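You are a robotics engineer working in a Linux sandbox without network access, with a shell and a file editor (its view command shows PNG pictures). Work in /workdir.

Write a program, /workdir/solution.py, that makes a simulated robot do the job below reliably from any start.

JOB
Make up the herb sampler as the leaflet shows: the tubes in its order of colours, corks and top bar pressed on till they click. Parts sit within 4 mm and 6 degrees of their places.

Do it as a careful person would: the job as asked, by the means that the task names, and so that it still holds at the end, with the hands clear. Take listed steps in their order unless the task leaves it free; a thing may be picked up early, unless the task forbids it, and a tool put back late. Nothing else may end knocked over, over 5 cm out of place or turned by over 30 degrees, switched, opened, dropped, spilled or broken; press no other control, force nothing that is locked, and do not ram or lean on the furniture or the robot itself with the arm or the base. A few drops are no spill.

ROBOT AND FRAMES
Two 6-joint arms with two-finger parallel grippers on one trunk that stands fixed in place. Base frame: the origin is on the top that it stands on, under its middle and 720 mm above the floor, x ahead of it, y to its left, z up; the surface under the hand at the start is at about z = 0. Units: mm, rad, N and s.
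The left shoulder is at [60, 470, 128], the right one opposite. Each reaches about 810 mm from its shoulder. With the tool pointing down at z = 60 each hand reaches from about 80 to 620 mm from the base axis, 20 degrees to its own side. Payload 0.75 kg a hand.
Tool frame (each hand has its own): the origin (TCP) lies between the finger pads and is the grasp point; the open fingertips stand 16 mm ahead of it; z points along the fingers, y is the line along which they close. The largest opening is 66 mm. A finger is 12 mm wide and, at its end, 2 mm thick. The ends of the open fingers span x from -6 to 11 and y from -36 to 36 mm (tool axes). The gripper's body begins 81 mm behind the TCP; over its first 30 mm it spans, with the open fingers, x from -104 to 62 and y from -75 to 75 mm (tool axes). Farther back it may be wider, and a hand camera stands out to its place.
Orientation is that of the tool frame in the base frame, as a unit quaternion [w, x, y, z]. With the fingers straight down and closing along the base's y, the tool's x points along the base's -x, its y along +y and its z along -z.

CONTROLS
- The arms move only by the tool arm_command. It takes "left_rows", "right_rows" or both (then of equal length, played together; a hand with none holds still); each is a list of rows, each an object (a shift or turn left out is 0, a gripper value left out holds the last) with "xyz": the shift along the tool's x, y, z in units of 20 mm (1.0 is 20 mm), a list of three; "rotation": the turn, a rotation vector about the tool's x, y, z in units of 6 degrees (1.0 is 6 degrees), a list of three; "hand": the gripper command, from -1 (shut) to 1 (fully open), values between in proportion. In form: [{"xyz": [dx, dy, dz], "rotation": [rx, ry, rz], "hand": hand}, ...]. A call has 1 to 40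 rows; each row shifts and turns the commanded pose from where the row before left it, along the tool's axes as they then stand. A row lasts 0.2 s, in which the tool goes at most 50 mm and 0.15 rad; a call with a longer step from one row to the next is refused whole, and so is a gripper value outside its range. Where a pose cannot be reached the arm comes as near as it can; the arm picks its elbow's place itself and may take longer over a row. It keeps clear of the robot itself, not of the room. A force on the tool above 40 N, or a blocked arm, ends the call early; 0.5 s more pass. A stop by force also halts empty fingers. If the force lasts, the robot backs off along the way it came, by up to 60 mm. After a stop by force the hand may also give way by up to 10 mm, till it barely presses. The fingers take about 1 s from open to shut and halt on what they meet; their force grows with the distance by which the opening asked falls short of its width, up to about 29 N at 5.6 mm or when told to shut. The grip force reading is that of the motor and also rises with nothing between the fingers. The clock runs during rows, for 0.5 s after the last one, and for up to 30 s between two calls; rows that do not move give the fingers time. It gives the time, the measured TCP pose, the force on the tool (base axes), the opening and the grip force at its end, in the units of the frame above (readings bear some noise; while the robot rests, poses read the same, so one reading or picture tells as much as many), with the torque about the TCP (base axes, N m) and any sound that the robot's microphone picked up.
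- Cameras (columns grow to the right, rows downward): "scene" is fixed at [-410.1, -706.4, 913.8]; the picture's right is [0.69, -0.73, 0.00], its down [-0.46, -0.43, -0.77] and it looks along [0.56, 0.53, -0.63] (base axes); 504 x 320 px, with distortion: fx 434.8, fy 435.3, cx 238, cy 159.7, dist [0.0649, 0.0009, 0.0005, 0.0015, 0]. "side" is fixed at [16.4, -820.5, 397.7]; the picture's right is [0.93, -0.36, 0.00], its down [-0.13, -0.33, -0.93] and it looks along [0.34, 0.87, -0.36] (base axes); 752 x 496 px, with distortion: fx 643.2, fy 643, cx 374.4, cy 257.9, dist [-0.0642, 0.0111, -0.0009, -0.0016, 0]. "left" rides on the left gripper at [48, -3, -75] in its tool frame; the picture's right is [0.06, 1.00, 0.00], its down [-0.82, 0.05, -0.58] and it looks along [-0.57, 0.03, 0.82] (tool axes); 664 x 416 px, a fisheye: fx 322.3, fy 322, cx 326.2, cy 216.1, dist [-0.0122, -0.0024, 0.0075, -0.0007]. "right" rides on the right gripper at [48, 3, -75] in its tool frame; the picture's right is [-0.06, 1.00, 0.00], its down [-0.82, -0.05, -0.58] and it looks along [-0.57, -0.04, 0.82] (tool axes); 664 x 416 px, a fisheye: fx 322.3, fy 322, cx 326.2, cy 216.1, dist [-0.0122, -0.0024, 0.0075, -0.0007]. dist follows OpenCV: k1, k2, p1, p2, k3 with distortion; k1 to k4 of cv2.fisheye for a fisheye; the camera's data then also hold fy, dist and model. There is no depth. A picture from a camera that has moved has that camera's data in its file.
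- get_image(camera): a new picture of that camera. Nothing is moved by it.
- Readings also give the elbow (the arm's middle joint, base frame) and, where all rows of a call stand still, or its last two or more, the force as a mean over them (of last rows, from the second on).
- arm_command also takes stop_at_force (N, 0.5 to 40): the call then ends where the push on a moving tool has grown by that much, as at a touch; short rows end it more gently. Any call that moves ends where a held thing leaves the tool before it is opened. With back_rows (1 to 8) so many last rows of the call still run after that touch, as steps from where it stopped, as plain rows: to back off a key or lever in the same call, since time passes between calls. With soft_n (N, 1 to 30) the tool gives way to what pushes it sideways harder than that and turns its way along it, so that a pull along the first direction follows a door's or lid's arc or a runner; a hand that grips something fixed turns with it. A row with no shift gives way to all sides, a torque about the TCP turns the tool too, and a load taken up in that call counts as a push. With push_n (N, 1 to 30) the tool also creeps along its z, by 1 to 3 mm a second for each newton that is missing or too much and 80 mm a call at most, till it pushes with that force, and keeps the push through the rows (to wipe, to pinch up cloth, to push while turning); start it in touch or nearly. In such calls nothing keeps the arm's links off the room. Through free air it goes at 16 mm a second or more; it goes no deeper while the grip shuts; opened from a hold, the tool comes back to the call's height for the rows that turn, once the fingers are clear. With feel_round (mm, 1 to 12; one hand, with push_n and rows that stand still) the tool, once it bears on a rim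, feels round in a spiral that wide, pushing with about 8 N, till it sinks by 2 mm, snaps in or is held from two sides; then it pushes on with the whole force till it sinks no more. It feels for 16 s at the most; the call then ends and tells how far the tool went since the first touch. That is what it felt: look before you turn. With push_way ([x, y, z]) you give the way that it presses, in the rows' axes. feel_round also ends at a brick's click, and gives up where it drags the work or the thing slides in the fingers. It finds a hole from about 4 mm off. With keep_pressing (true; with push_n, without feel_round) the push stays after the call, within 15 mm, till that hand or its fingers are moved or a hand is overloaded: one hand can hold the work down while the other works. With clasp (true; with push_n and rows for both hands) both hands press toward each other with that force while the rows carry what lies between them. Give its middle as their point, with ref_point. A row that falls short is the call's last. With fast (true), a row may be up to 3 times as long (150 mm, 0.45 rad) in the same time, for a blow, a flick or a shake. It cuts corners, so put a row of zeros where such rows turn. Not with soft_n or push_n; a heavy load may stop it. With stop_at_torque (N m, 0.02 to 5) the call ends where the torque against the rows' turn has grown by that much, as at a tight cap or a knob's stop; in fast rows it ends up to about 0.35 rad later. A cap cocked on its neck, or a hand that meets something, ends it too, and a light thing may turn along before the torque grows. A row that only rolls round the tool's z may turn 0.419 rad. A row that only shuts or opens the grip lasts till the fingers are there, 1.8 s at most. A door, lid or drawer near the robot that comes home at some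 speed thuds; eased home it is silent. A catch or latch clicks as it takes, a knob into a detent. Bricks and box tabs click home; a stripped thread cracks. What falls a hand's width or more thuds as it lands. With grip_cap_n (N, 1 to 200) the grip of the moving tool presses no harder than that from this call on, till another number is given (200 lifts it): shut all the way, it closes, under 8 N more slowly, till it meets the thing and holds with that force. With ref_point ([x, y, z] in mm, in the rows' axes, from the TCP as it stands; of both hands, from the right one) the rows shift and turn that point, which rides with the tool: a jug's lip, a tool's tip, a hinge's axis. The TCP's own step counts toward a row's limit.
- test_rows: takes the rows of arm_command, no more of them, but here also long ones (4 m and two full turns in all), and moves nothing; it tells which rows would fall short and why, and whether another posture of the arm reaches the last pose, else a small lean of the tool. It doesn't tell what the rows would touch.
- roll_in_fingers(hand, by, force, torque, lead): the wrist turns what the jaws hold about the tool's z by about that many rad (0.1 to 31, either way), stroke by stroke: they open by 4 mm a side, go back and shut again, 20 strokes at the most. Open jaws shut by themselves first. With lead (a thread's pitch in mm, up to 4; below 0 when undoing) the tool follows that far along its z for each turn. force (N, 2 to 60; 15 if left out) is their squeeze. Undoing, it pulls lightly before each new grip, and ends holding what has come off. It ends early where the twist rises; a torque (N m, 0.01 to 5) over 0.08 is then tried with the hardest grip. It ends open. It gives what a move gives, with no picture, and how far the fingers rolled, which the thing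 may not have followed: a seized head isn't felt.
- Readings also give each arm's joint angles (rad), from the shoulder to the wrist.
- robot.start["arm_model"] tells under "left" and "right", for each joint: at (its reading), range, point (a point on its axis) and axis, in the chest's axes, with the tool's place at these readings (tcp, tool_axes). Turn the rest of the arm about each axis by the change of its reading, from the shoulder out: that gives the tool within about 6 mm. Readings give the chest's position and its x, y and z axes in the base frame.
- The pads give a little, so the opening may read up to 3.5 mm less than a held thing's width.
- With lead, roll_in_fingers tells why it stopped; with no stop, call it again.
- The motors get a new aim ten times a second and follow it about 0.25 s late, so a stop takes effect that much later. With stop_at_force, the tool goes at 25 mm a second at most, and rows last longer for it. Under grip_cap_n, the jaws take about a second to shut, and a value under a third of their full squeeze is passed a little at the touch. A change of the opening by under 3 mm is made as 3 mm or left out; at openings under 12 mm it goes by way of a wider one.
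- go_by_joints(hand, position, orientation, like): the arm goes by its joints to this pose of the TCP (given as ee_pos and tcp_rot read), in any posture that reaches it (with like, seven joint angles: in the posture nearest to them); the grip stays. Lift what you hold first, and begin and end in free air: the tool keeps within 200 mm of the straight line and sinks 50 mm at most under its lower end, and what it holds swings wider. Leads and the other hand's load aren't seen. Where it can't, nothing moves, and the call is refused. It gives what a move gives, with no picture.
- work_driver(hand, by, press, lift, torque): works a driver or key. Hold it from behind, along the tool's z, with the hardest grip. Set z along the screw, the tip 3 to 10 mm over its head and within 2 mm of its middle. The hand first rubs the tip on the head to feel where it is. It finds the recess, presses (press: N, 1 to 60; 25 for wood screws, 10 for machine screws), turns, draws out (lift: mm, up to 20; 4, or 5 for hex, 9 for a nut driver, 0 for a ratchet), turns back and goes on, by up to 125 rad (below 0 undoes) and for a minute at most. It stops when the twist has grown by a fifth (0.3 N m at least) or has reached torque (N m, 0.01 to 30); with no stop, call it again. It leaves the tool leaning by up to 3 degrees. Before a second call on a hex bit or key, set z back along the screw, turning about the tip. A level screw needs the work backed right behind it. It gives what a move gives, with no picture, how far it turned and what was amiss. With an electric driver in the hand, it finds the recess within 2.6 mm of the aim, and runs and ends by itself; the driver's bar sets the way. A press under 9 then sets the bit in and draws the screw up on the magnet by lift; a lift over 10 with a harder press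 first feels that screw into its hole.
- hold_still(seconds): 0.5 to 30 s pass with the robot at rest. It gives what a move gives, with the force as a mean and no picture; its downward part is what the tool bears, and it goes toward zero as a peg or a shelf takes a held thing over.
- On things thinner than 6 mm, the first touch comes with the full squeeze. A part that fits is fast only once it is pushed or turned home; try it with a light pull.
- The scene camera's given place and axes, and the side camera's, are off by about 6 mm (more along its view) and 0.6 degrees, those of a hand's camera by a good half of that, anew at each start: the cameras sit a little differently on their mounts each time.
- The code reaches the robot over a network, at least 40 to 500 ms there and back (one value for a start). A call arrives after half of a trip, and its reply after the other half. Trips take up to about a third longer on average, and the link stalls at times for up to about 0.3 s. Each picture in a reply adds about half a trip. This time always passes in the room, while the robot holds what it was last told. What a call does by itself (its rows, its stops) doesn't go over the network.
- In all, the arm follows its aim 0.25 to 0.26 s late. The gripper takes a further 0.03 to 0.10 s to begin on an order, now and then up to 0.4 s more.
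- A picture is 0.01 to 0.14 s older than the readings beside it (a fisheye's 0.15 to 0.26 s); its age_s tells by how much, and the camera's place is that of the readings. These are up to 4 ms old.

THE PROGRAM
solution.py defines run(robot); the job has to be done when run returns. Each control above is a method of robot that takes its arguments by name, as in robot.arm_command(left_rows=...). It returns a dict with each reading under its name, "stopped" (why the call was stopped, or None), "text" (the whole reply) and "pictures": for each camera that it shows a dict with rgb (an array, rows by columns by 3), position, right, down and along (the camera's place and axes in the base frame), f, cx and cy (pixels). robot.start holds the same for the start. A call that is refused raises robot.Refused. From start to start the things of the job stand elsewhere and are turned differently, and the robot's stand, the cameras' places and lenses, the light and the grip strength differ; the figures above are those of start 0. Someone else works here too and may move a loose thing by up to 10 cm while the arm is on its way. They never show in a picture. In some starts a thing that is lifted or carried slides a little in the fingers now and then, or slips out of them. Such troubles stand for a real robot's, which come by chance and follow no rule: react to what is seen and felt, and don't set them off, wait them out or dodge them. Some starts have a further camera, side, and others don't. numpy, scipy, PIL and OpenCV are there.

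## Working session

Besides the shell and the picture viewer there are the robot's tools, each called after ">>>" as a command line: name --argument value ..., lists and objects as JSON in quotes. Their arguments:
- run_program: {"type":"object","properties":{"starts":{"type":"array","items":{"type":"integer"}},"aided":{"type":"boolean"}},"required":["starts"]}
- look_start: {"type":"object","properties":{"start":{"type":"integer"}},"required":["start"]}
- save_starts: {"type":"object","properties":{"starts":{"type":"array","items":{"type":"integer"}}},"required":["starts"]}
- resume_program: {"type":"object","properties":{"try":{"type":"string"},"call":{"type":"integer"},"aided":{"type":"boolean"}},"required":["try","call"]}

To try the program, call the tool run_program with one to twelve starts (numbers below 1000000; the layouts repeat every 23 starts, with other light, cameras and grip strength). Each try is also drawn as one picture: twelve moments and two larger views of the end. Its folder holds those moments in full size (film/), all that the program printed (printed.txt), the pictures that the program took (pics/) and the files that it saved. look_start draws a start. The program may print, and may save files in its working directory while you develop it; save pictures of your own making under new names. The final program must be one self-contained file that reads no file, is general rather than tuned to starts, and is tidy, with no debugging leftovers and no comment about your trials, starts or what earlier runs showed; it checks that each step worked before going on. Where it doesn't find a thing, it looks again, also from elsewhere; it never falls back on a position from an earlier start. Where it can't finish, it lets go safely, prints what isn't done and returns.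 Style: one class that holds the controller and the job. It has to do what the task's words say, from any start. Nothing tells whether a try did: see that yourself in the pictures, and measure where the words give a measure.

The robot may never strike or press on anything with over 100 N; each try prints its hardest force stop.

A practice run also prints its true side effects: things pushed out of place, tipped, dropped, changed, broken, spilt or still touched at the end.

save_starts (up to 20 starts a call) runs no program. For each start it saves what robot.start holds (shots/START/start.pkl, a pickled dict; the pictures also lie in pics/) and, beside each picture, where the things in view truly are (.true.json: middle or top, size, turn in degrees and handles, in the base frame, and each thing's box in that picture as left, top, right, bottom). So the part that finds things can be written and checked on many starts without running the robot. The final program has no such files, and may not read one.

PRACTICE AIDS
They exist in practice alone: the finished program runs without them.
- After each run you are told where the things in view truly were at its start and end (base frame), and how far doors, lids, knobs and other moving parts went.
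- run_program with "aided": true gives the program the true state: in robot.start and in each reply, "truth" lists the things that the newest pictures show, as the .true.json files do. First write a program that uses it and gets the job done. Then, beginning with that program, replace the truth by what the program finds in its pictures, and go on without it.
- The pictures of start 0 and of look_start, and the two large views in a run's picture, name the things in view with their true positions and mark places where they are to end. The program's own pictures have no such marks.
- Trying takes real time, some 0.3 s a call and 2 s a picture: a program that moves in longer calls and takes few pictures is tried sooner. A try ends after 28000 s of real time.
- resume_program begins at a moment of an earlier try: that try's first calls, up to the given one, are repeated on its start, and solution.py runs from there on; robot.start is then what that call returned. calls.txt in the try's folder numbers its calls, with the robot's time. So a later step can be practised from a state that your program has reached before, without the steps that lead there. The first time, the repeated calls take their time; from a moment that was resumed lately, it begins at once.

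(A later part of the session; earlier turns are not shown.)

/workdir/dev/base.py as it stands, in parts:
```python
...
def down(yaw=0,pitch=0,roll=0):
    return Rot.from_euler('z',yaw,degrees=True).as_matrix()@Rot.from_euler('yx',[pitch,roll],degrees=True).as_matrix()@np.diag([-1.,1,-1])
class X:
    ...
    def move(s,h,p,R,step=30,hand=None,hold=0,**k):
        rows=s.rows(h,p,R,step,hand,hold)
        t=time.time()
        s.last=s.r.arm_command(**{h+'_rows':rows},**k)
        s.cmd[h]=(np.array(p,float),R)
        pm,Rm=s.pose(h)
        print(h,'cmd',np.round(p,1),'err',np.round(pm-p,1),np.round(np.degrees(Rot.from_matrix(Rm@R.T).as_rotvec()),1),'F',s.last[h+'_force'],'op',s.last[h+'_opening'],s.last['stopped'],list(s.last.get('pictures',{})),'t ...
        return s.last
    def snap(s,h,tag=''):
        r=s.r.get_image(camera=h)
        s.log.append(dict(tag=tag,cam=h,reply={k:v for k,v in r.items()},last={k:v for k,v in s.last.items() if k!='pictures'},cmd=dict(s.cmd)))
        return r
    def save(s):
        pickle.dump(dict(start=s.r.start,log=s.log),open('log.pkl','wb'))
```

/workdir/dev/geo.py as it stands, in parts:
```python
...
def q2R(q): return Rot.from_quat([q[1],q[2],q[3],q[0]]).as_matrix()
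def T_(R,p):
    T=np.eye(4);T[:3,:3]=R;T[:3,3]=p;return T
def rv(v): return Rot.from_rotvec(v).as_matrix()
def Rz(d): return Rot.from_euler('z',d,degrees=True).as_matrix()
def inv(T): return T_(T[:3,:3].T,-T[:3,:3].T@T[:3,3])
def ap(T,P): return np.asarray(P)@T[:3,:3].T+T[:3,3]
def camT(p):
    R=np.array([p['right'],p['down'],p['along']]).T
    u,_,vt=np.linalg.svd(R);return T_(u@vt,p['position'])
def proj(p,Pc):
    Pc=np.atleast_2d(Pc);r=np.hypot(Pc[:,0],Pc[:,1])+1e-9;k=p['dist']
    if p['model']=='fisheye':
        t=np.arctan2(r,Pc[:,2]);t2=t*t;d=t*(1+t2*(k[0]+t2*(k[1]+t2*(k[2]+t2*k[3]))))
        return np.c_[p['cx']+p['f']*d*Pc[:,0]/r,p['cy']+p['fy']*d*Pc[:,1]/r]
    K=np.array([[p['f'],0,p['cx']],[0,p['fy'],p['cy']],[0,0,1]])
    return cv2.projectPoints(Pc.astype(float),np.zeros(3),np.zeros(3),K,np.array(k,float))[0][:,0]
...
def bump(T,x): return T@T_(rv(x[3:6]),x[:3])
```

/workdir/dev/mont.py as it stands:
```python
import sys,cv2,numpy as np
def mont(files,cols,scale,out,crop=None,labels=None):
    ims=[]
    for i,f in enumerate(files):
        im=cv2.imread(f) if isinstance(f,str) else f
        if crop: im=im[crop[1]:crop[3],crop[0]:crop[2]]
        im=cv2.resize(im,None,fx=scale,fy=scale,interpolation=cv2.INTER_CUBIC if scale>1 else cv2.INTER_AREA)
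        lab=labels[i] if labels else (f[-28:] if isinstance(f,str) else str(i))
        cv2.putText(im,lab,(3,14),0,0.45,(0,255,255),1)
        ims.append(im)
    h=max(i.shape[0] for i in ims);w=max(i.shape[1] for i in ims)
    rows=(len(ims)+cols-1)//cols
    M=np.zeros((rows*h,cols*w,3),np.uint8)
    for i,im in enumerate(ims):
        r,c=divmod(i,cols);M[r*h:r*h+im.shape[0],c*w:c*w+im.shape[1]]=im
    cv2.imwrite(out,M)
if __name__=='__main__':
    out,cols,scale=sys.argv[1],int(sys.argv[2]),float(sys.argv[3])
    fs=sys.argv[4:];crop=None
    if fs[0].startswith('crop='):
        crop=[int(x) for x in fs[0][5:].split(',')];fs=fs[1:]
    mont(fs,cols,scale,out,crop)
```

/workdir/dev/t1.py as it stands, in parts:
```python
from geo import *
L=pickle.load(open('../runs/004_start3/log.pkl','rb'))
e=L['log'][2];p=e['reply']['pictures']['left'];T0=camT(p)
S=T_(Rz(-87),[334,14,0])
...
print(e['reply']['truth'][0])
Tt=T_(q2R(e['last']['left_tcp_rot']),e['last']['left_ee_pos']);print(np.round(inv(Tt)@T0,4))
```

View /tmp/a.png

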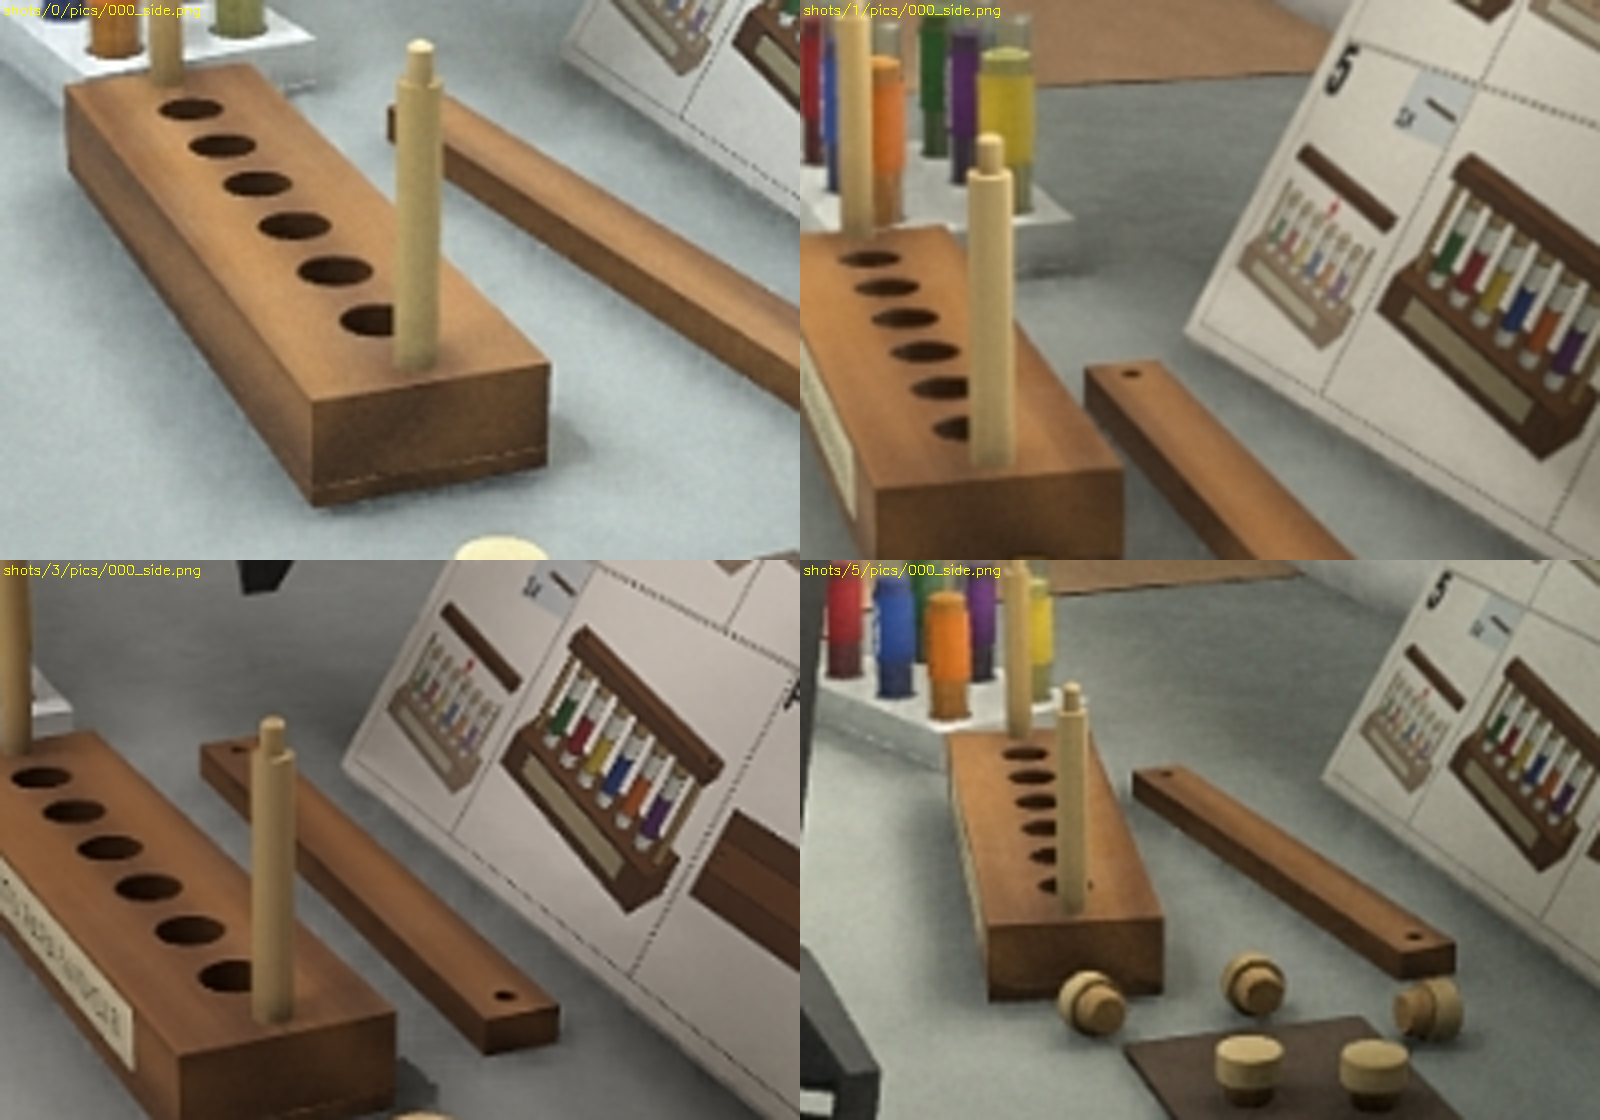

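```bash
cd /workdir; cat >> dev/geo.py <<'E'
def seg(a,b,n):
    a=np.array(a,float);b=np.array(b,float);s=(np.arange(n)+.5)/n
    return a+s[:,None]*(b-a),np.tile((b-a)/np.linalg.norm(b-a),(n,1))
def circ(c,r,n):
    a=np.arange(n)*2*np.pi/n
    return np.array(c,float)+r*np.c_[np.cos(a),np.sin(a),0*a],np.c_[-np.sin(a),np.cos(a),0*a]
def flank(c,r,z0,z1,eye,n,r1=None):
    d=eye[:2]-c;D=np.linalg.norm(d);d=d/D;cs=min(r/D,1);sn=np.sqrt(1-cs*cs);out=[]
    r1=r if r1 is None else r1
    for s in(1,-1):
        u=cs*d+s*sn*np.array([-d[1],d[0]])
        out.append(seg([*(c+r*u),z0],[*(c+r1*u),z1],n))
    return out
def cat(l): return np.vstack([a for a,b in l]),np.vstack([b for a,b in l])
def prep(p):
    g=np.sqrt(p['rgb'].astype(np.float32)/255)
    return cv2.GaussianBlur(g,(0,0),0.7)
def samp(img,uv):
    sh=uv.shape[:-1];u=uv.reshape(sh[0],-1,2).astype(np.float32)
    return cv2.remap(img,u[...,0],u[...,1],cv2.INTER_CUBIC,borderMode=cv2.BORDER_REPLICATE).reshape(*sh,-1)
def edges(p,img,Tco,P,t,w,thr=0.012):
    uv=proj(p,ap(Tco,P));d=proj(p,ap(Tco,P+0.2*t))-uv;d/=np.linalg.norm(d,axis=1)[:,None]+1e-12
    n=np.c_[d[:,1],-d[:,0]];s=np.arange(-w-1,w+1.01,.5)
    pr=sum(samp(img,uv[:,None]+s[None,:,None]*n[:,None]+k*d[:,None]) for k in(-1,0,1))/3
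    g=np.linalg.norm(pr[:,2:]-pr[:,:-2],axis=2);ss=s[1:-1]
    pk=(g[:,1:-1]>=g[:,2:])&(g[:,1:-1]>=g[:,:-2])
    sc=g[:,1:-1]*pk*np.exp(-.5*(ss[1:-1]/(w*.8))**2);i=sc.argmax(1)+1;r=np.arange(len(i))
    a,b,c=g[r,i-1],g[r,i],g[r,i+1];o=ss[i]+.25*(a-c)/np.minimum(a-2*b+c,-1e-9)
    H,W=img.shape[:2]
    ok=(sc.max(1)>thr)&(uv[:,0]>3)&(uv[:,0]<W-4)&(uv[:,1]>3)&(uv[:,1]<H-4)&(ap(Tco,P)[:,2]>10)
    return uv+o[:,None]*n,n,ok
def draw(p,uv,out=None,sc=2,col=(0,255,0),im=None):
    if im is None: im=cv2.resize(p['rgb'][...,::-1],None,fx=sc,fy=sc,interpolation=cv2.INTER_CUBIC)
    for u in uv:
        if abs(u).max()<3000: cv2.circle(im,tuple(np.round(((u+.5)*sc-.5)*16).astype(int)),14,col,-1,cv2.LINE_AA,4)
    if out: cv2.imwrite(out,im)
    return im
E
cat > dev/t2.py <<'E'
from geo import *
L=pickle.load(open('../runs/004_start3/log.pkl','rb'))
S=T_(Rz(-87),[334,14,0])
g0=np.array([36,42,13.3,139,7,132,4,80,146.])
def model(g,eye):
    h,pi,hr,po,pr,ph,gr,W,top=g;W=W/2
    l=[circ([pi*(2.5-i),0,h],hr,20) for i in range(6)]
    c=[(152,-W),(152,W),(-152,W),(-152,-W)]
    for i in range(4):
        a,b=c[i],c[(i+1)%4];n=30 if i%2 else 8
        l.append(seg([*a,h],[*b,h],n))
    for s in(1,-1):
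        l+=flank(np.array([s*po,0]),pr,h+4,ph-4,eye,12)
        l+=flank(np.array([s*po,0]),gr,ph+4,top-3,eye,3)
    return cat(l)
def fingers(p):
    v=p['rgb'].astype(float);m=(v.max(2)<80)&(v.max(2)-v.min(2)<14);m[:130]=0
    return ndi.binary_dilation(ndi.binary_opening(m,iterations=2),iterations=4)
def fit(p,T,g,ws):
    img=prep(p);fm=fingers(p)
    for w in ws:
        Tco=inv(T)@S;P,t=model(g,inv(Tco)[:3,3]);q,n,ok=edges(p,img,Tco,P,t,w)
        u=np.clip(np.round(q).astype(int),0,[663,415]);ok&=~fm[u[:,1],u[:,0]]
        f=lambda x:((proj(p,ap(inv(bump(T,x))@S,P[ok]))-q[ok])*n[ok]).sum(1)
        r=least_squares(lambda x:np.r_[f(x),x/[30,30,30,.1,.1,.1]],np.zeros(6),x_scale=[1]*3+[.01]*3,loss='cauchy',f_scale=max(.5,w/4));T=bump(T,r.x)
    return T,q,n,ok,f(r.x)
out=[];D={'left':np.eye(4),'right':np.eye(4)}
for e in L['log']:
    h=e['cam'];p=e['reply']['pictures'][h];T0=camT(p)
    Tt=T_(q2R(e['last'][h+'_tcp_rot']),e['last'][h+'_ee_pos'])
    if abs(Tt[1,3])>190: continue
    best=None;rng=np.random.default_rng(0)
    for k in range(25):
        T=T0.copy()
        if h=='left': T[:3,:3]=rv(np.radians([-1.5,2,3.7]+rng.normal(0,1.2*(k>0),3)))@T[:3,:3];T[:3,3]+=[8,0,-4]
        else: T[:3,:3]=rv(np.radians(rng.normal(0,2.5,3)))@T[:3,:3]
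        r=fit(p,T,g0,[14,10,6,4,3]);sc=(abs(r[4])<.8).sum()
        if best is None or sc>best[0]: best=(sc,r)
        if sc>.75*len(r[4]) and k>1: break
    out.append([e,p,Tt,T0,best[1][0]]);print(h,best[0],len(best[1][4]))
pickle.dump(out,open('/tmp/o.pkl','wb'))
g=g0.copy()
for it in range(3):
    R=[fit(o[1],o[4],g,[3,2]) for o in out]
    for o,r in zip(out,R): o[4]=r[0]
    def F(x):
        res=[]
        for i,(o,r) in enumerate(zip(out,R)):
            Tco=inv(bump(o[4],x[8+6*i:14+6*i]))@S;P,t=model(np.r_[x[:8],146],inv(Tco)[:3,3]);ok=r[3]
            res.append(((proj(o[1],ap(Tco,P[ok]))-r[1][ok])*r[2][ok]).sum(1))
        return np.concatenate(res+[(x[[0,5]]-[36,132])*10])
    r=least_squares(F,np.r_[g[:8],np.zeros(6*len(out))],x_scale=[1]*8+([1]*3+[.01]*3)*len(out),loss='cauchy',f_scale=.5,max_nfev=15)
    g[:8]=r.x[:8];print(np.round(g,2),np.median(abs(r.fun)))
for o in out:
    e,p,Tt,T0,T=o;Tr=T@inv(T0)@Tt
    print(e['cam'],np.round(Tt[:3,3]),np.round(e['last'][e['cam']+'_joint angles'],2),'dp',np.round(Tr[:3,3]-Tt[:3,3],1),'dR',np.round(np.degrees(Rot.from_matrix(Tr[:3,:3]@Tt[:3,:3].T).as_rotvec()),1),'tool',np.round(np.degrees(Rot.from_matrix(Tt[:3,:3].T@Tr[:3,:3]).as_rotvec()),1))
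pickle.dump(out,open('/tmp/o.pkl','wb'))
ims=[]
for o in [out[2],out[6],out[-4],out[-2]]:
    Tco=inv(o[4])@S;ims.append(draw(o[1],proj(o[1],ap(Tco,model(g,inv(Tco)[:3,3])[0]))))
from mont import mont
mont(ims,2,.6,'/tmp/a.png')
E
cd dev; time python3 t2.py
```

```text
left 203 243
left 184 227
left 188 229
left 187 228
left 176 198
left 89 104
left 122 133
left 93 98
left 139 151
left 191 226
left 108 129
left 123 154
left 145 178
left 193 233
left 191 231
left 191 231
right 195 249
right 108 128
right 75 95
right 200 250
[ 36.    42.05  12.78 138.75   7.05 132.     3.89  79.99 146.  ] 0.14864664871198074
[ 36.    42.05  12.78 138.75   7.05 132.     3.89  79.98 146.  ] 0.14276440185151262
[ 36.    42.05  12.78 138.74   7.05 132.     3.88  79.98 146.  ] 0.14454876674442232
left [330. 129. 228.] [0.9  0.28 0.   1.2  0.   1.68 0.9 ] dp [ 4.4  0.7 -9.6] dR [-1.5  1.4  4.3] tool [ 1.6  1.4 -4.3]
left [304.  24. 258.] [ 1.07  0.76  0.    0.27 -0.    2.1   1.07] dp [ 6.8  0.8 -8.3] dR [-1.   1.5  3.3] tool [ 1.   1.5 -3.3]
left [343.  22. 187.] [ 1.01  0.72  0.    0.6  -0.    1.83  1.01] dp [ 5.6  0.5 -7.3] dR [-1.3  1.6  3.8] tool [ 1.4  1.7 -3.8]
left [341.  24. 198.] [0.96 0.89 0.   0.25 0.14 2.08 1.02] dp [ 7.   0.6 -8.7] dR [-0.7  0.9  3.8] tool [ 1.3  0.9 -3.6]
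left [343.  23. 182.] [ 1.13  0.52  0.    1.02 -0.32  1.48  1.13] dp [  7.7   1.7 -10.6] dR [-2.5  4.3  4.2] tool [ 0.9  4.4 -4.7]
left [343.  70. 184.] [ 1.    0.44  0.    1.11 -0.1   1.55  1.77] dp [ 5.4  2.3 -9.7] dR [-1.3  0.9  2.7] tool [ 0.1  1.4 -2.8]
left [343.  27. 198.] [ 1.04  0.61  0.    0.78 -0.1   1.7   2.59] dp [  2.4   7.7 -10.2] dR [-1.   1.5  2.5] tool [-1.5  0.7 -2.6]
left [341. 121. 186.] [ 0.93  0.28  0.    1.34 -0.09  1.48  2.5 ] dp [  2.3  -2.1 -10.3] dR [-0.6  1.5  4.4] tool [-1.6  0.2 -4.4]
left [341.  -8. 198.] [ 1.07  0.88  0.    0.26 -0.1   1.94  2.61] dp [ 3.9  6.1 -9.8] dR [-0.9  1.5  3.5] tool [-1.5  0.5 -3.6]
left [342.  70. 184.] [ 1.    0.44  0.    1.1  -0.09  1.56  0.99] dp [ 5.7 -1.2 -9.5] dR [-1.9  1.5  6.1] tool [ 1.3  1.6 -6.2]
left [343.  -6. 197.] [ 1.07  0.87  0.    0.29 -0.1   1.93 -0.53] dp [ 1.9 -1.8 -8.1] dR [-1.6  1.9  5.9] tool [ 1.9 -0.9 -6.1]
left [342.  68. 184.] [ 1.    0.45  0.    1.09 -0.1   1.57 -0.58] dp [  0.8 -11.5 -10.2] dR [-1.4  1.8  4.3] tool [ 1.9 -0.9 -4.4]
left [342. 170. 189.] [ 0.86  0.14  0.    1.52 -0.08  1.42 -0.71] dp [  0.2 -12.4 -10.5] dR [-1.5  1.8  4.5] tool [ 1.9 -1.1 -4.6]
left [341.  74. 199.] [ 0.99  0.4   0.    1.11 -0.09  1.56  0.99] dp [ 5.9  2.5 -9.6] dR [-1.7  1.7  3. ] tool [ 1.4  1.7 -3.2]
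left [341.  74. 199.] [ 0.99  0.4   0.    1.11 -0.09  1.56  0.99] dp [ 6.   0.9 -9.7] dR [-1.8  1.7  4.2] tool [ 1.4  1.7 -4.4]
left [341.  74. 199.] [ 0.99  0.4   0.    1.11 -0.09  1.56  0.99] dp [ 5.9  0.9 -9.6] dR [-1.8  1.7  4.2] tool [ 1.3  1.7 -4.4]
right [339. -10. 207.] [1.02 0.87 0.   0.26 0.   2.02 1.03] dp [-3.8  3.2  0.4] dR [ 0.2 -0.8 -0.7] tool [-0.2 -0.8  0.7]
right [338.  -8. 198.] [ 1.03  0.88  0.    0.26 -0.    2.01 -0.54] dp [-2.1 -2.   5. ] dR [ 0.5 -0.8 -0.8] tool [ 0.7 -0.5  0.8]
right [338.  -8. 200.] [ 1.03  0.88  0.    0.26 -0.    2.02  2.59] dp [-0.4  6.4  0.2] dR [-0.3 -1.4  0.4] tool [-1.4 -0.3 -0.4]
right [338.  -7. 192.] [ 1.03  0.88  0.    0.28 -0.    2.01  1.03] dp [-4.4  1.7 18.4] dR [ 1.8 -1.9 -1.4] tool [-1.8 -1.8  1.4]
real	0m29.980s
user	0m33.649s
sys	0m0.280s
```

View /tmp/a.png

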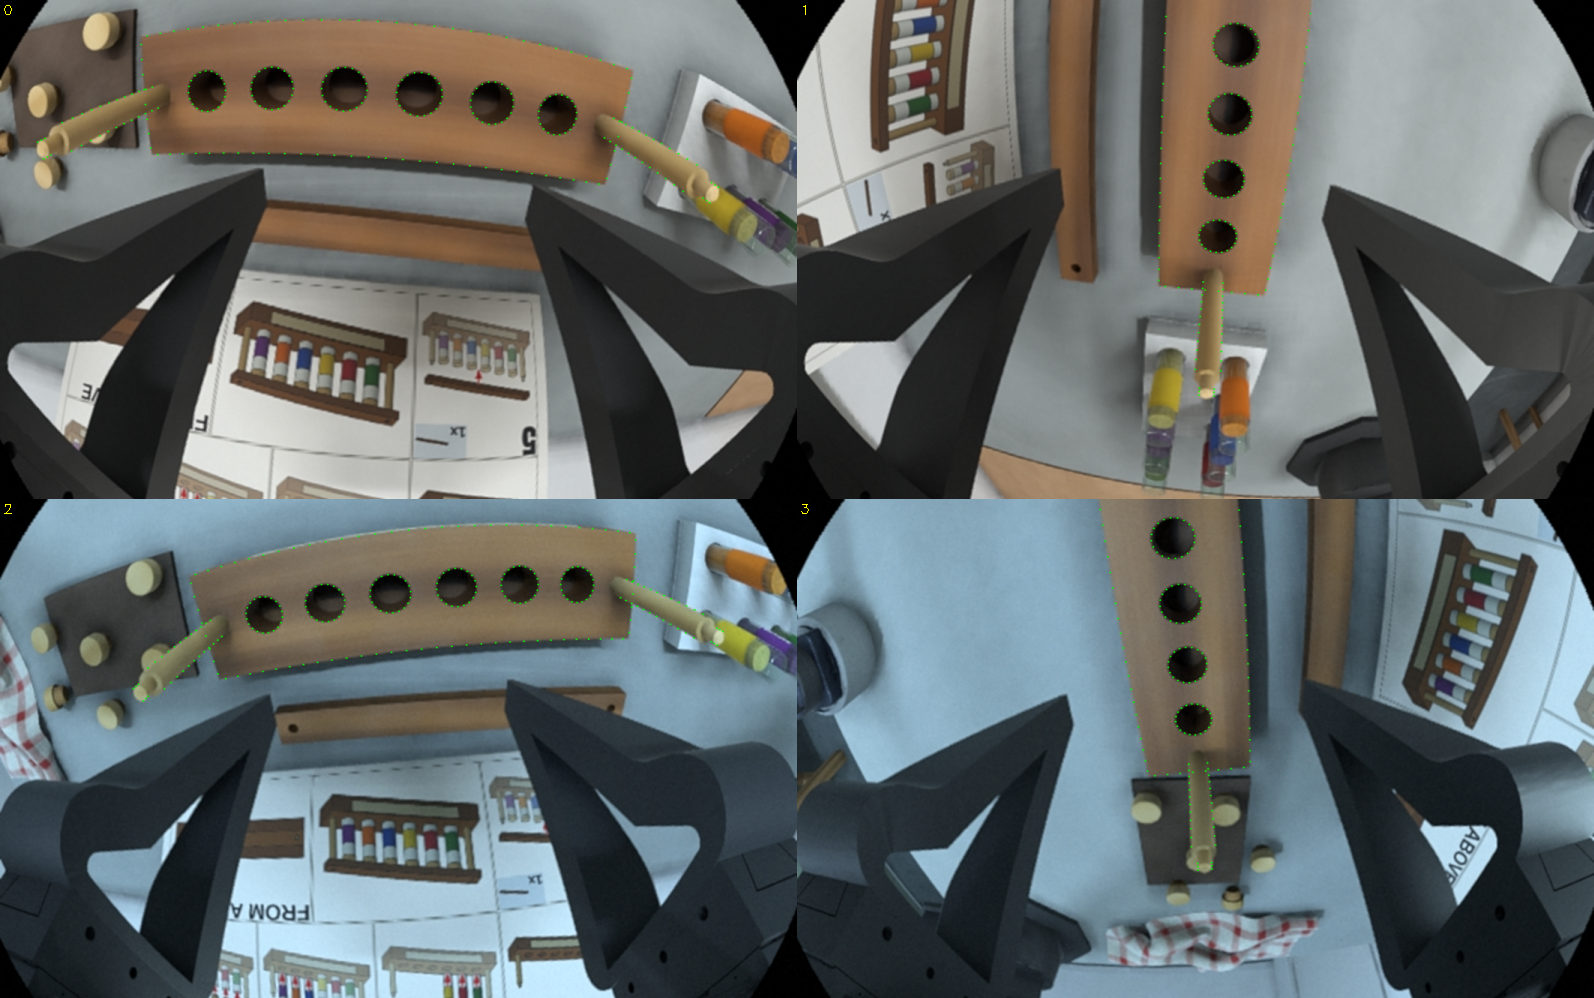

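```bash
cd /workdir; python3 dev/mont.py /tmp/b.png 2 1 runs/004_start3/pics/{045,053}_right.png; cat runs/004_start3/pics/{045,053}_right.json; sed -n 40,51p runs/004_start3/calls.txt
```

```text
{"position": [291.0, -7.5, 281.2], "right": [0.0591, 0.9982, 0.0011], "down": [0.8169, -0.0491, 0.5747], "along": [0.5737, -0.033, -0.8184], "f": 322.3, "cx": 326.2, "cy": 216.1, "fy": 322.0, "dist": [-0.0122, -0.0024, 0.0075, -0.0007], "model": "fisheye", "age_s": 0.201}{"position": [290.9, -1.6, 263.1], "right": [0.0607, 0.9977, -0.0284], "down": [0.8244, -0.0341, 0.565], "along": [0.5627, -0.0577, -0.8247], "f": 322.3, "cx": 326.2, "cy": 216.1, "fy": 322.0, "dist": [-0.0122, -0.0024, 0.0075, -0.0007], "model": "fisheye", "age_s": 0.21}40 41.5 s arm_command
41 41.6 s get_image
42 46.8 s arm_command
43 46.8 s get_image
44 49.9 s arm_command
45 50.0 s get_image
46 52.4 s arm_command
47 52.5 s get_image
48 53.7 s arm_command
49 53.7 s get_image
50 54.7 s arm_command
51 54.8 s get_image
```

View /tmp/b.png

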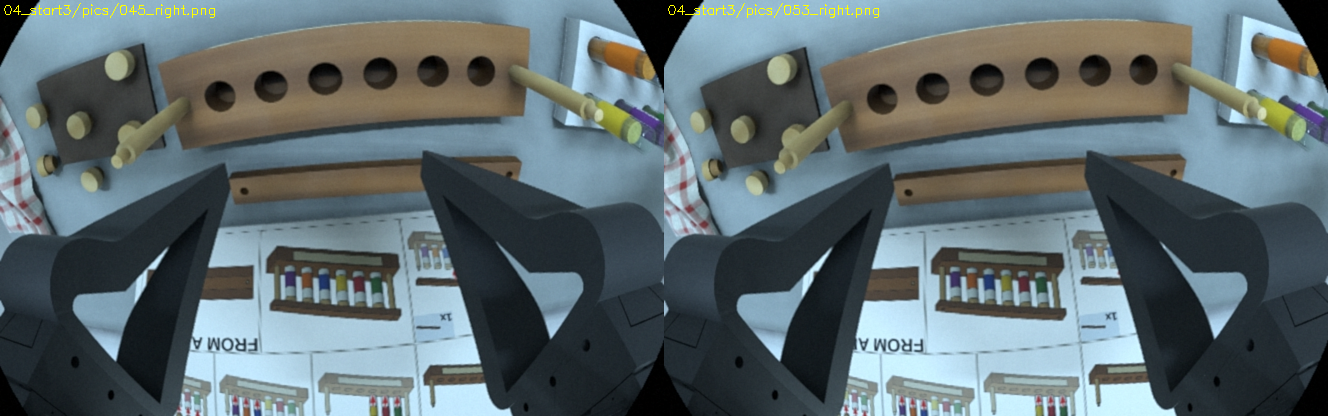

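```bash
cd /workdir; cat > dev/e2.py <<'E'
def run(robot):
    x=X(robot)
    x.move('right',[300,-330,280],down())
    p=np.array([330,110,190.]);R=down(0)
    x.move('left',p,R)
    for i in range(4):
        r=robot.hold_still(seconds=0.5);x.last=r;print('hold',r['left_ee_pos'],r['left_force'],r['left_joint angles'],r['time_s'])
    x.snap('left')
    for ax in range(3):
        for d,n in((2,6),(-2,12),(2,6)):
            for i in range(n):
                p[ax]+=d;x.move('left',p,R,hold=1);print('   ',x.last['left_joint angles'],x.last['left_wrist_torque'])
                if i%3==2: x.snap('left')
    x.save()
E
cat dev/base.py dev/e2.py > solution.py
```

```text
(no output)
```

>>> run_program --starts '[3]'

```text
start 3: the program ran to its end; ended at 78 s after 103 calls; force stops 0; side effects: none; picture: runs/005_start3/film.png
truly, at the start (base frame, mm): teak tube stand middle [334.0, 14.0, 73.0], turned -87.0 degrees; moringa tube middle [350.0, 377.0, 61.0], turned -90.0 degrees; roselle tube middle [290.0, 377.0, 61.0], turned -90.0 degrees; lemongrass tube middle [350.0, 261.0, 61.0], turned -90.0 degrees; blue pea tube middle [290.0, 319.0, 61.0], turned -90.0 degrees; turmeric tube middle [290.0, 261.0, 61.0], turned -90.0 degrees; basil tube middle [350.0, 319.0, 61.0], turned -90.0 degrees; cork middle [294.0, -189.0, 18.0], turned 22.0 degrees; cork middle [340.0, -263.0, 18.0], turned -68.0 degrees; cork middle [313.0, -329.0, 18.0], turned -135.0 degrees; cork middle [365.0, -197.0, 18.0], turned 89.0 degrees; cork middle [408.0, -281.0, 12.0], turned 60.0 degrees; cork middle [378.0, -354.0, 13.0], turned -22.0 degrees; top bar middle [441.0, 43.0, 8.0], turned -89.0 degrees; small parts board middle [333.0, -252.0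, 3.0], turned -91.0 degrees; filling block middle [320.0, 319.0, 13.0], turned -90.0 degrees
truly, at the end (base frame, mm): teak tube stand middle [334.0, 14.0, 73.0], turned -87.0 degrees; moringa tube middle [350.0, 377.0, 61.0], turned -90.0 degrees; roselle tube middle [290.0, 377.0, 61.0], turned -90.0 degrees; lemongrass tube middle [350.0, 261.0, 61.0], turned -90.0 degrees; blue pea tube middle [290.0, 319.0, 61.0], turned -90.0 degrees; turmeric tube middle [290.0, 261.0, 61.0], turned -90.0 degrees; basil tube middle [350.0, 319.0, 61.0], turned -90.0 degrees; cork middle [294.0, -189.0, 18.0], turned 22.0 degrees; cork middle [340.0, -263.0, 18.0], turned -68.0 degrees; cork middle [313.0, -329.0, 18.0], turned -135.0 degrees; cork middle [365.0, -197.0, 18.0], turned 89.0 degrees; cork middle [408.0, -281.0, 12.0], turned 60.0 degrees; cork middle [378.0, -354.0, 13.0], turned -22.0 degrees; top bar middle [441.0, 43.0, 8.0], turned -89.0 degrees; filling block middle [320.0, 319.0, 13.0], turned -90.0 degrees; small parts board middle [333.0, -252.0, 3.0], turned -91.0 degrees
0. 192.] err [ 1.3 -1.5 -5.2] [0.5 0.2 0. ] F [9.2, -10.9, 4.2] op 65.9 None [] t65.3 0.9s
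    [0.927, 0.332, 0.0, 1.258, -0.002, 1.562, 0.927] [0.21, 0.15, 0.0]
left cmd [330. 110. 190.] err [ 0.7 -0.7 -6.8] [0.7 0.3 0. ] F [9.4, -12.5, 3.2] op 65.9 None [] t66.2 0.7s
    [0.927, 0.332, 0.0, 1.271, -0.002, 1.553, 0.927] [0.2, 0.14, 0.02]
left cmd [330. 110. 188.] err [ 1.  -0.9 -5.5] [0.6 0.3 0. ] F [7.8, -10.1, 4.1] op 65.9 None [] t67.3 0.8s
    [0.927, 0.33, 0.0, 1.274, -0.002, 1.548, 0.927] [0.16, 0.12, 0.0]
left cmd [330. 110. 186.] err [ 1.  -1.  -4.4] [0.5 0.2 0. ] F [7.8, -9.5, 3.6] op 65.9 None [] t68.3 0.7s
    [0.927, 0.33, 0.0, 1.278, -0.002, 1.543, 0.927] [0.19, 0.15, 0.03]
left cmd [330. 110. 184.] err [ 1.1 -1.2 -3.7] [0.5 0.2 0. ] F [7.1, -10.6, 4.4] op 65.9 None [] t69.2 0.6s
    [0.929, 0.33, 0.0, 1.283, -0.002, 1.538, 0.927] [0.18, 0.13, 0.04]
left cmd [330. 110. 182.] err [ 1.3 -1.4 -2.5] [0.5 0.1 0. ] F [7.3, -9.8, 4.4] op 65.9 None [] t70.3 1.2s
    [0.929, 0.33, 0.0, 1.286, -0.002, 1.532, 0.927] [0.18, 0.16, 0.01]
left cmd [330. 110. 180.] err [ 1.2 -1.2 -3. ] [0.5 0.1 0. ] F [6.9, -9.6, 4.1] op 65.9 None [] t71.2 1.4s
    [0.929, 0.33, 0.0, 1.295, -0.002, 1.525, 0.927] [0.2, 0.16, -0.01]
left cmd [330. 110. 178.] err [ 1.2 -1.1 -3.6] [0.5 0.1 0. ] F [7.7, -9.4, 4.2] op 65.9 None [] t72.2 1.0s
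    [0.929, 0.33, 0.0, 1.304, -0.002, 1.517, 0.927] [0.2, 0.12, -0.02]
left cmd [330. 110. 180.] err [ 1.2 -1.  -5.6] [0.5 0.1 0. ] F [1.1, -1.8, -1.8] op 65.9 None [] t73.2 1.2s
    [0.927, 0.328, 0.0, 1.304, -0.002, 1.517, 0.927] [-0.17, -0.11, 0.03]
left cmd [330. 110. 182.] err [ 0.2  0.2 -7.4] [0.7 0.3 0. ] F [-1.2, 2.9, -4.9] op 65.9 None [] t74.2 1.2s
    [0.927, 0.328, 0.0, 1.302, -0.002, 1.524, 0.927] [-0.17, -0.14, 0.05]
left cmd [330. 110. 184.] err [-0.1  0.7 -8.1] [0.8 0.3 0. ] F [-2.8, 5.4, -5.7] op 65.9 None [] t75.2 0.9s
    [0.929, 0.328, 0.0, 1.3, -0.002, 1.531, 0.927] [-0.2, -0.1, 0.01]
left cmd [330. 110. 186.] err [ 0.   0.2 -8.3] [0.7 0.3 0. ] F [-4.0, 5.7, -5.8] op 65.9 None [] t76.2 1.0s
    [0.929, 0.328, 0.0, 1.293, -0.002, 1.534, 0.927] [-0.21, -0.13, -0.01]
left cmd [330. 110. 188.] err [-0.2  0.5 -8.3] [0.8 0.3 0. ] F [-3.6, 4.9, -5.8] op 65.9 None [] t77.2 1.0s
    [0.929, 0.328, 0.0, 1.288, -0.002, 1.543, 0.927] [-0.17, -0.15, -0.02]
left cmd [330. 110. 190.] err [-0.3  0.8 -8.4] [0.9 0.5 0. ] F [-4.1, 4.9, -6.4] op 65.9 None [] t78.1 1.2s
    [0.929, 0.328, 0.0, 1.283, -0.002, 1.548, 0.927] [-0.21, -0.13, 0.02]
```

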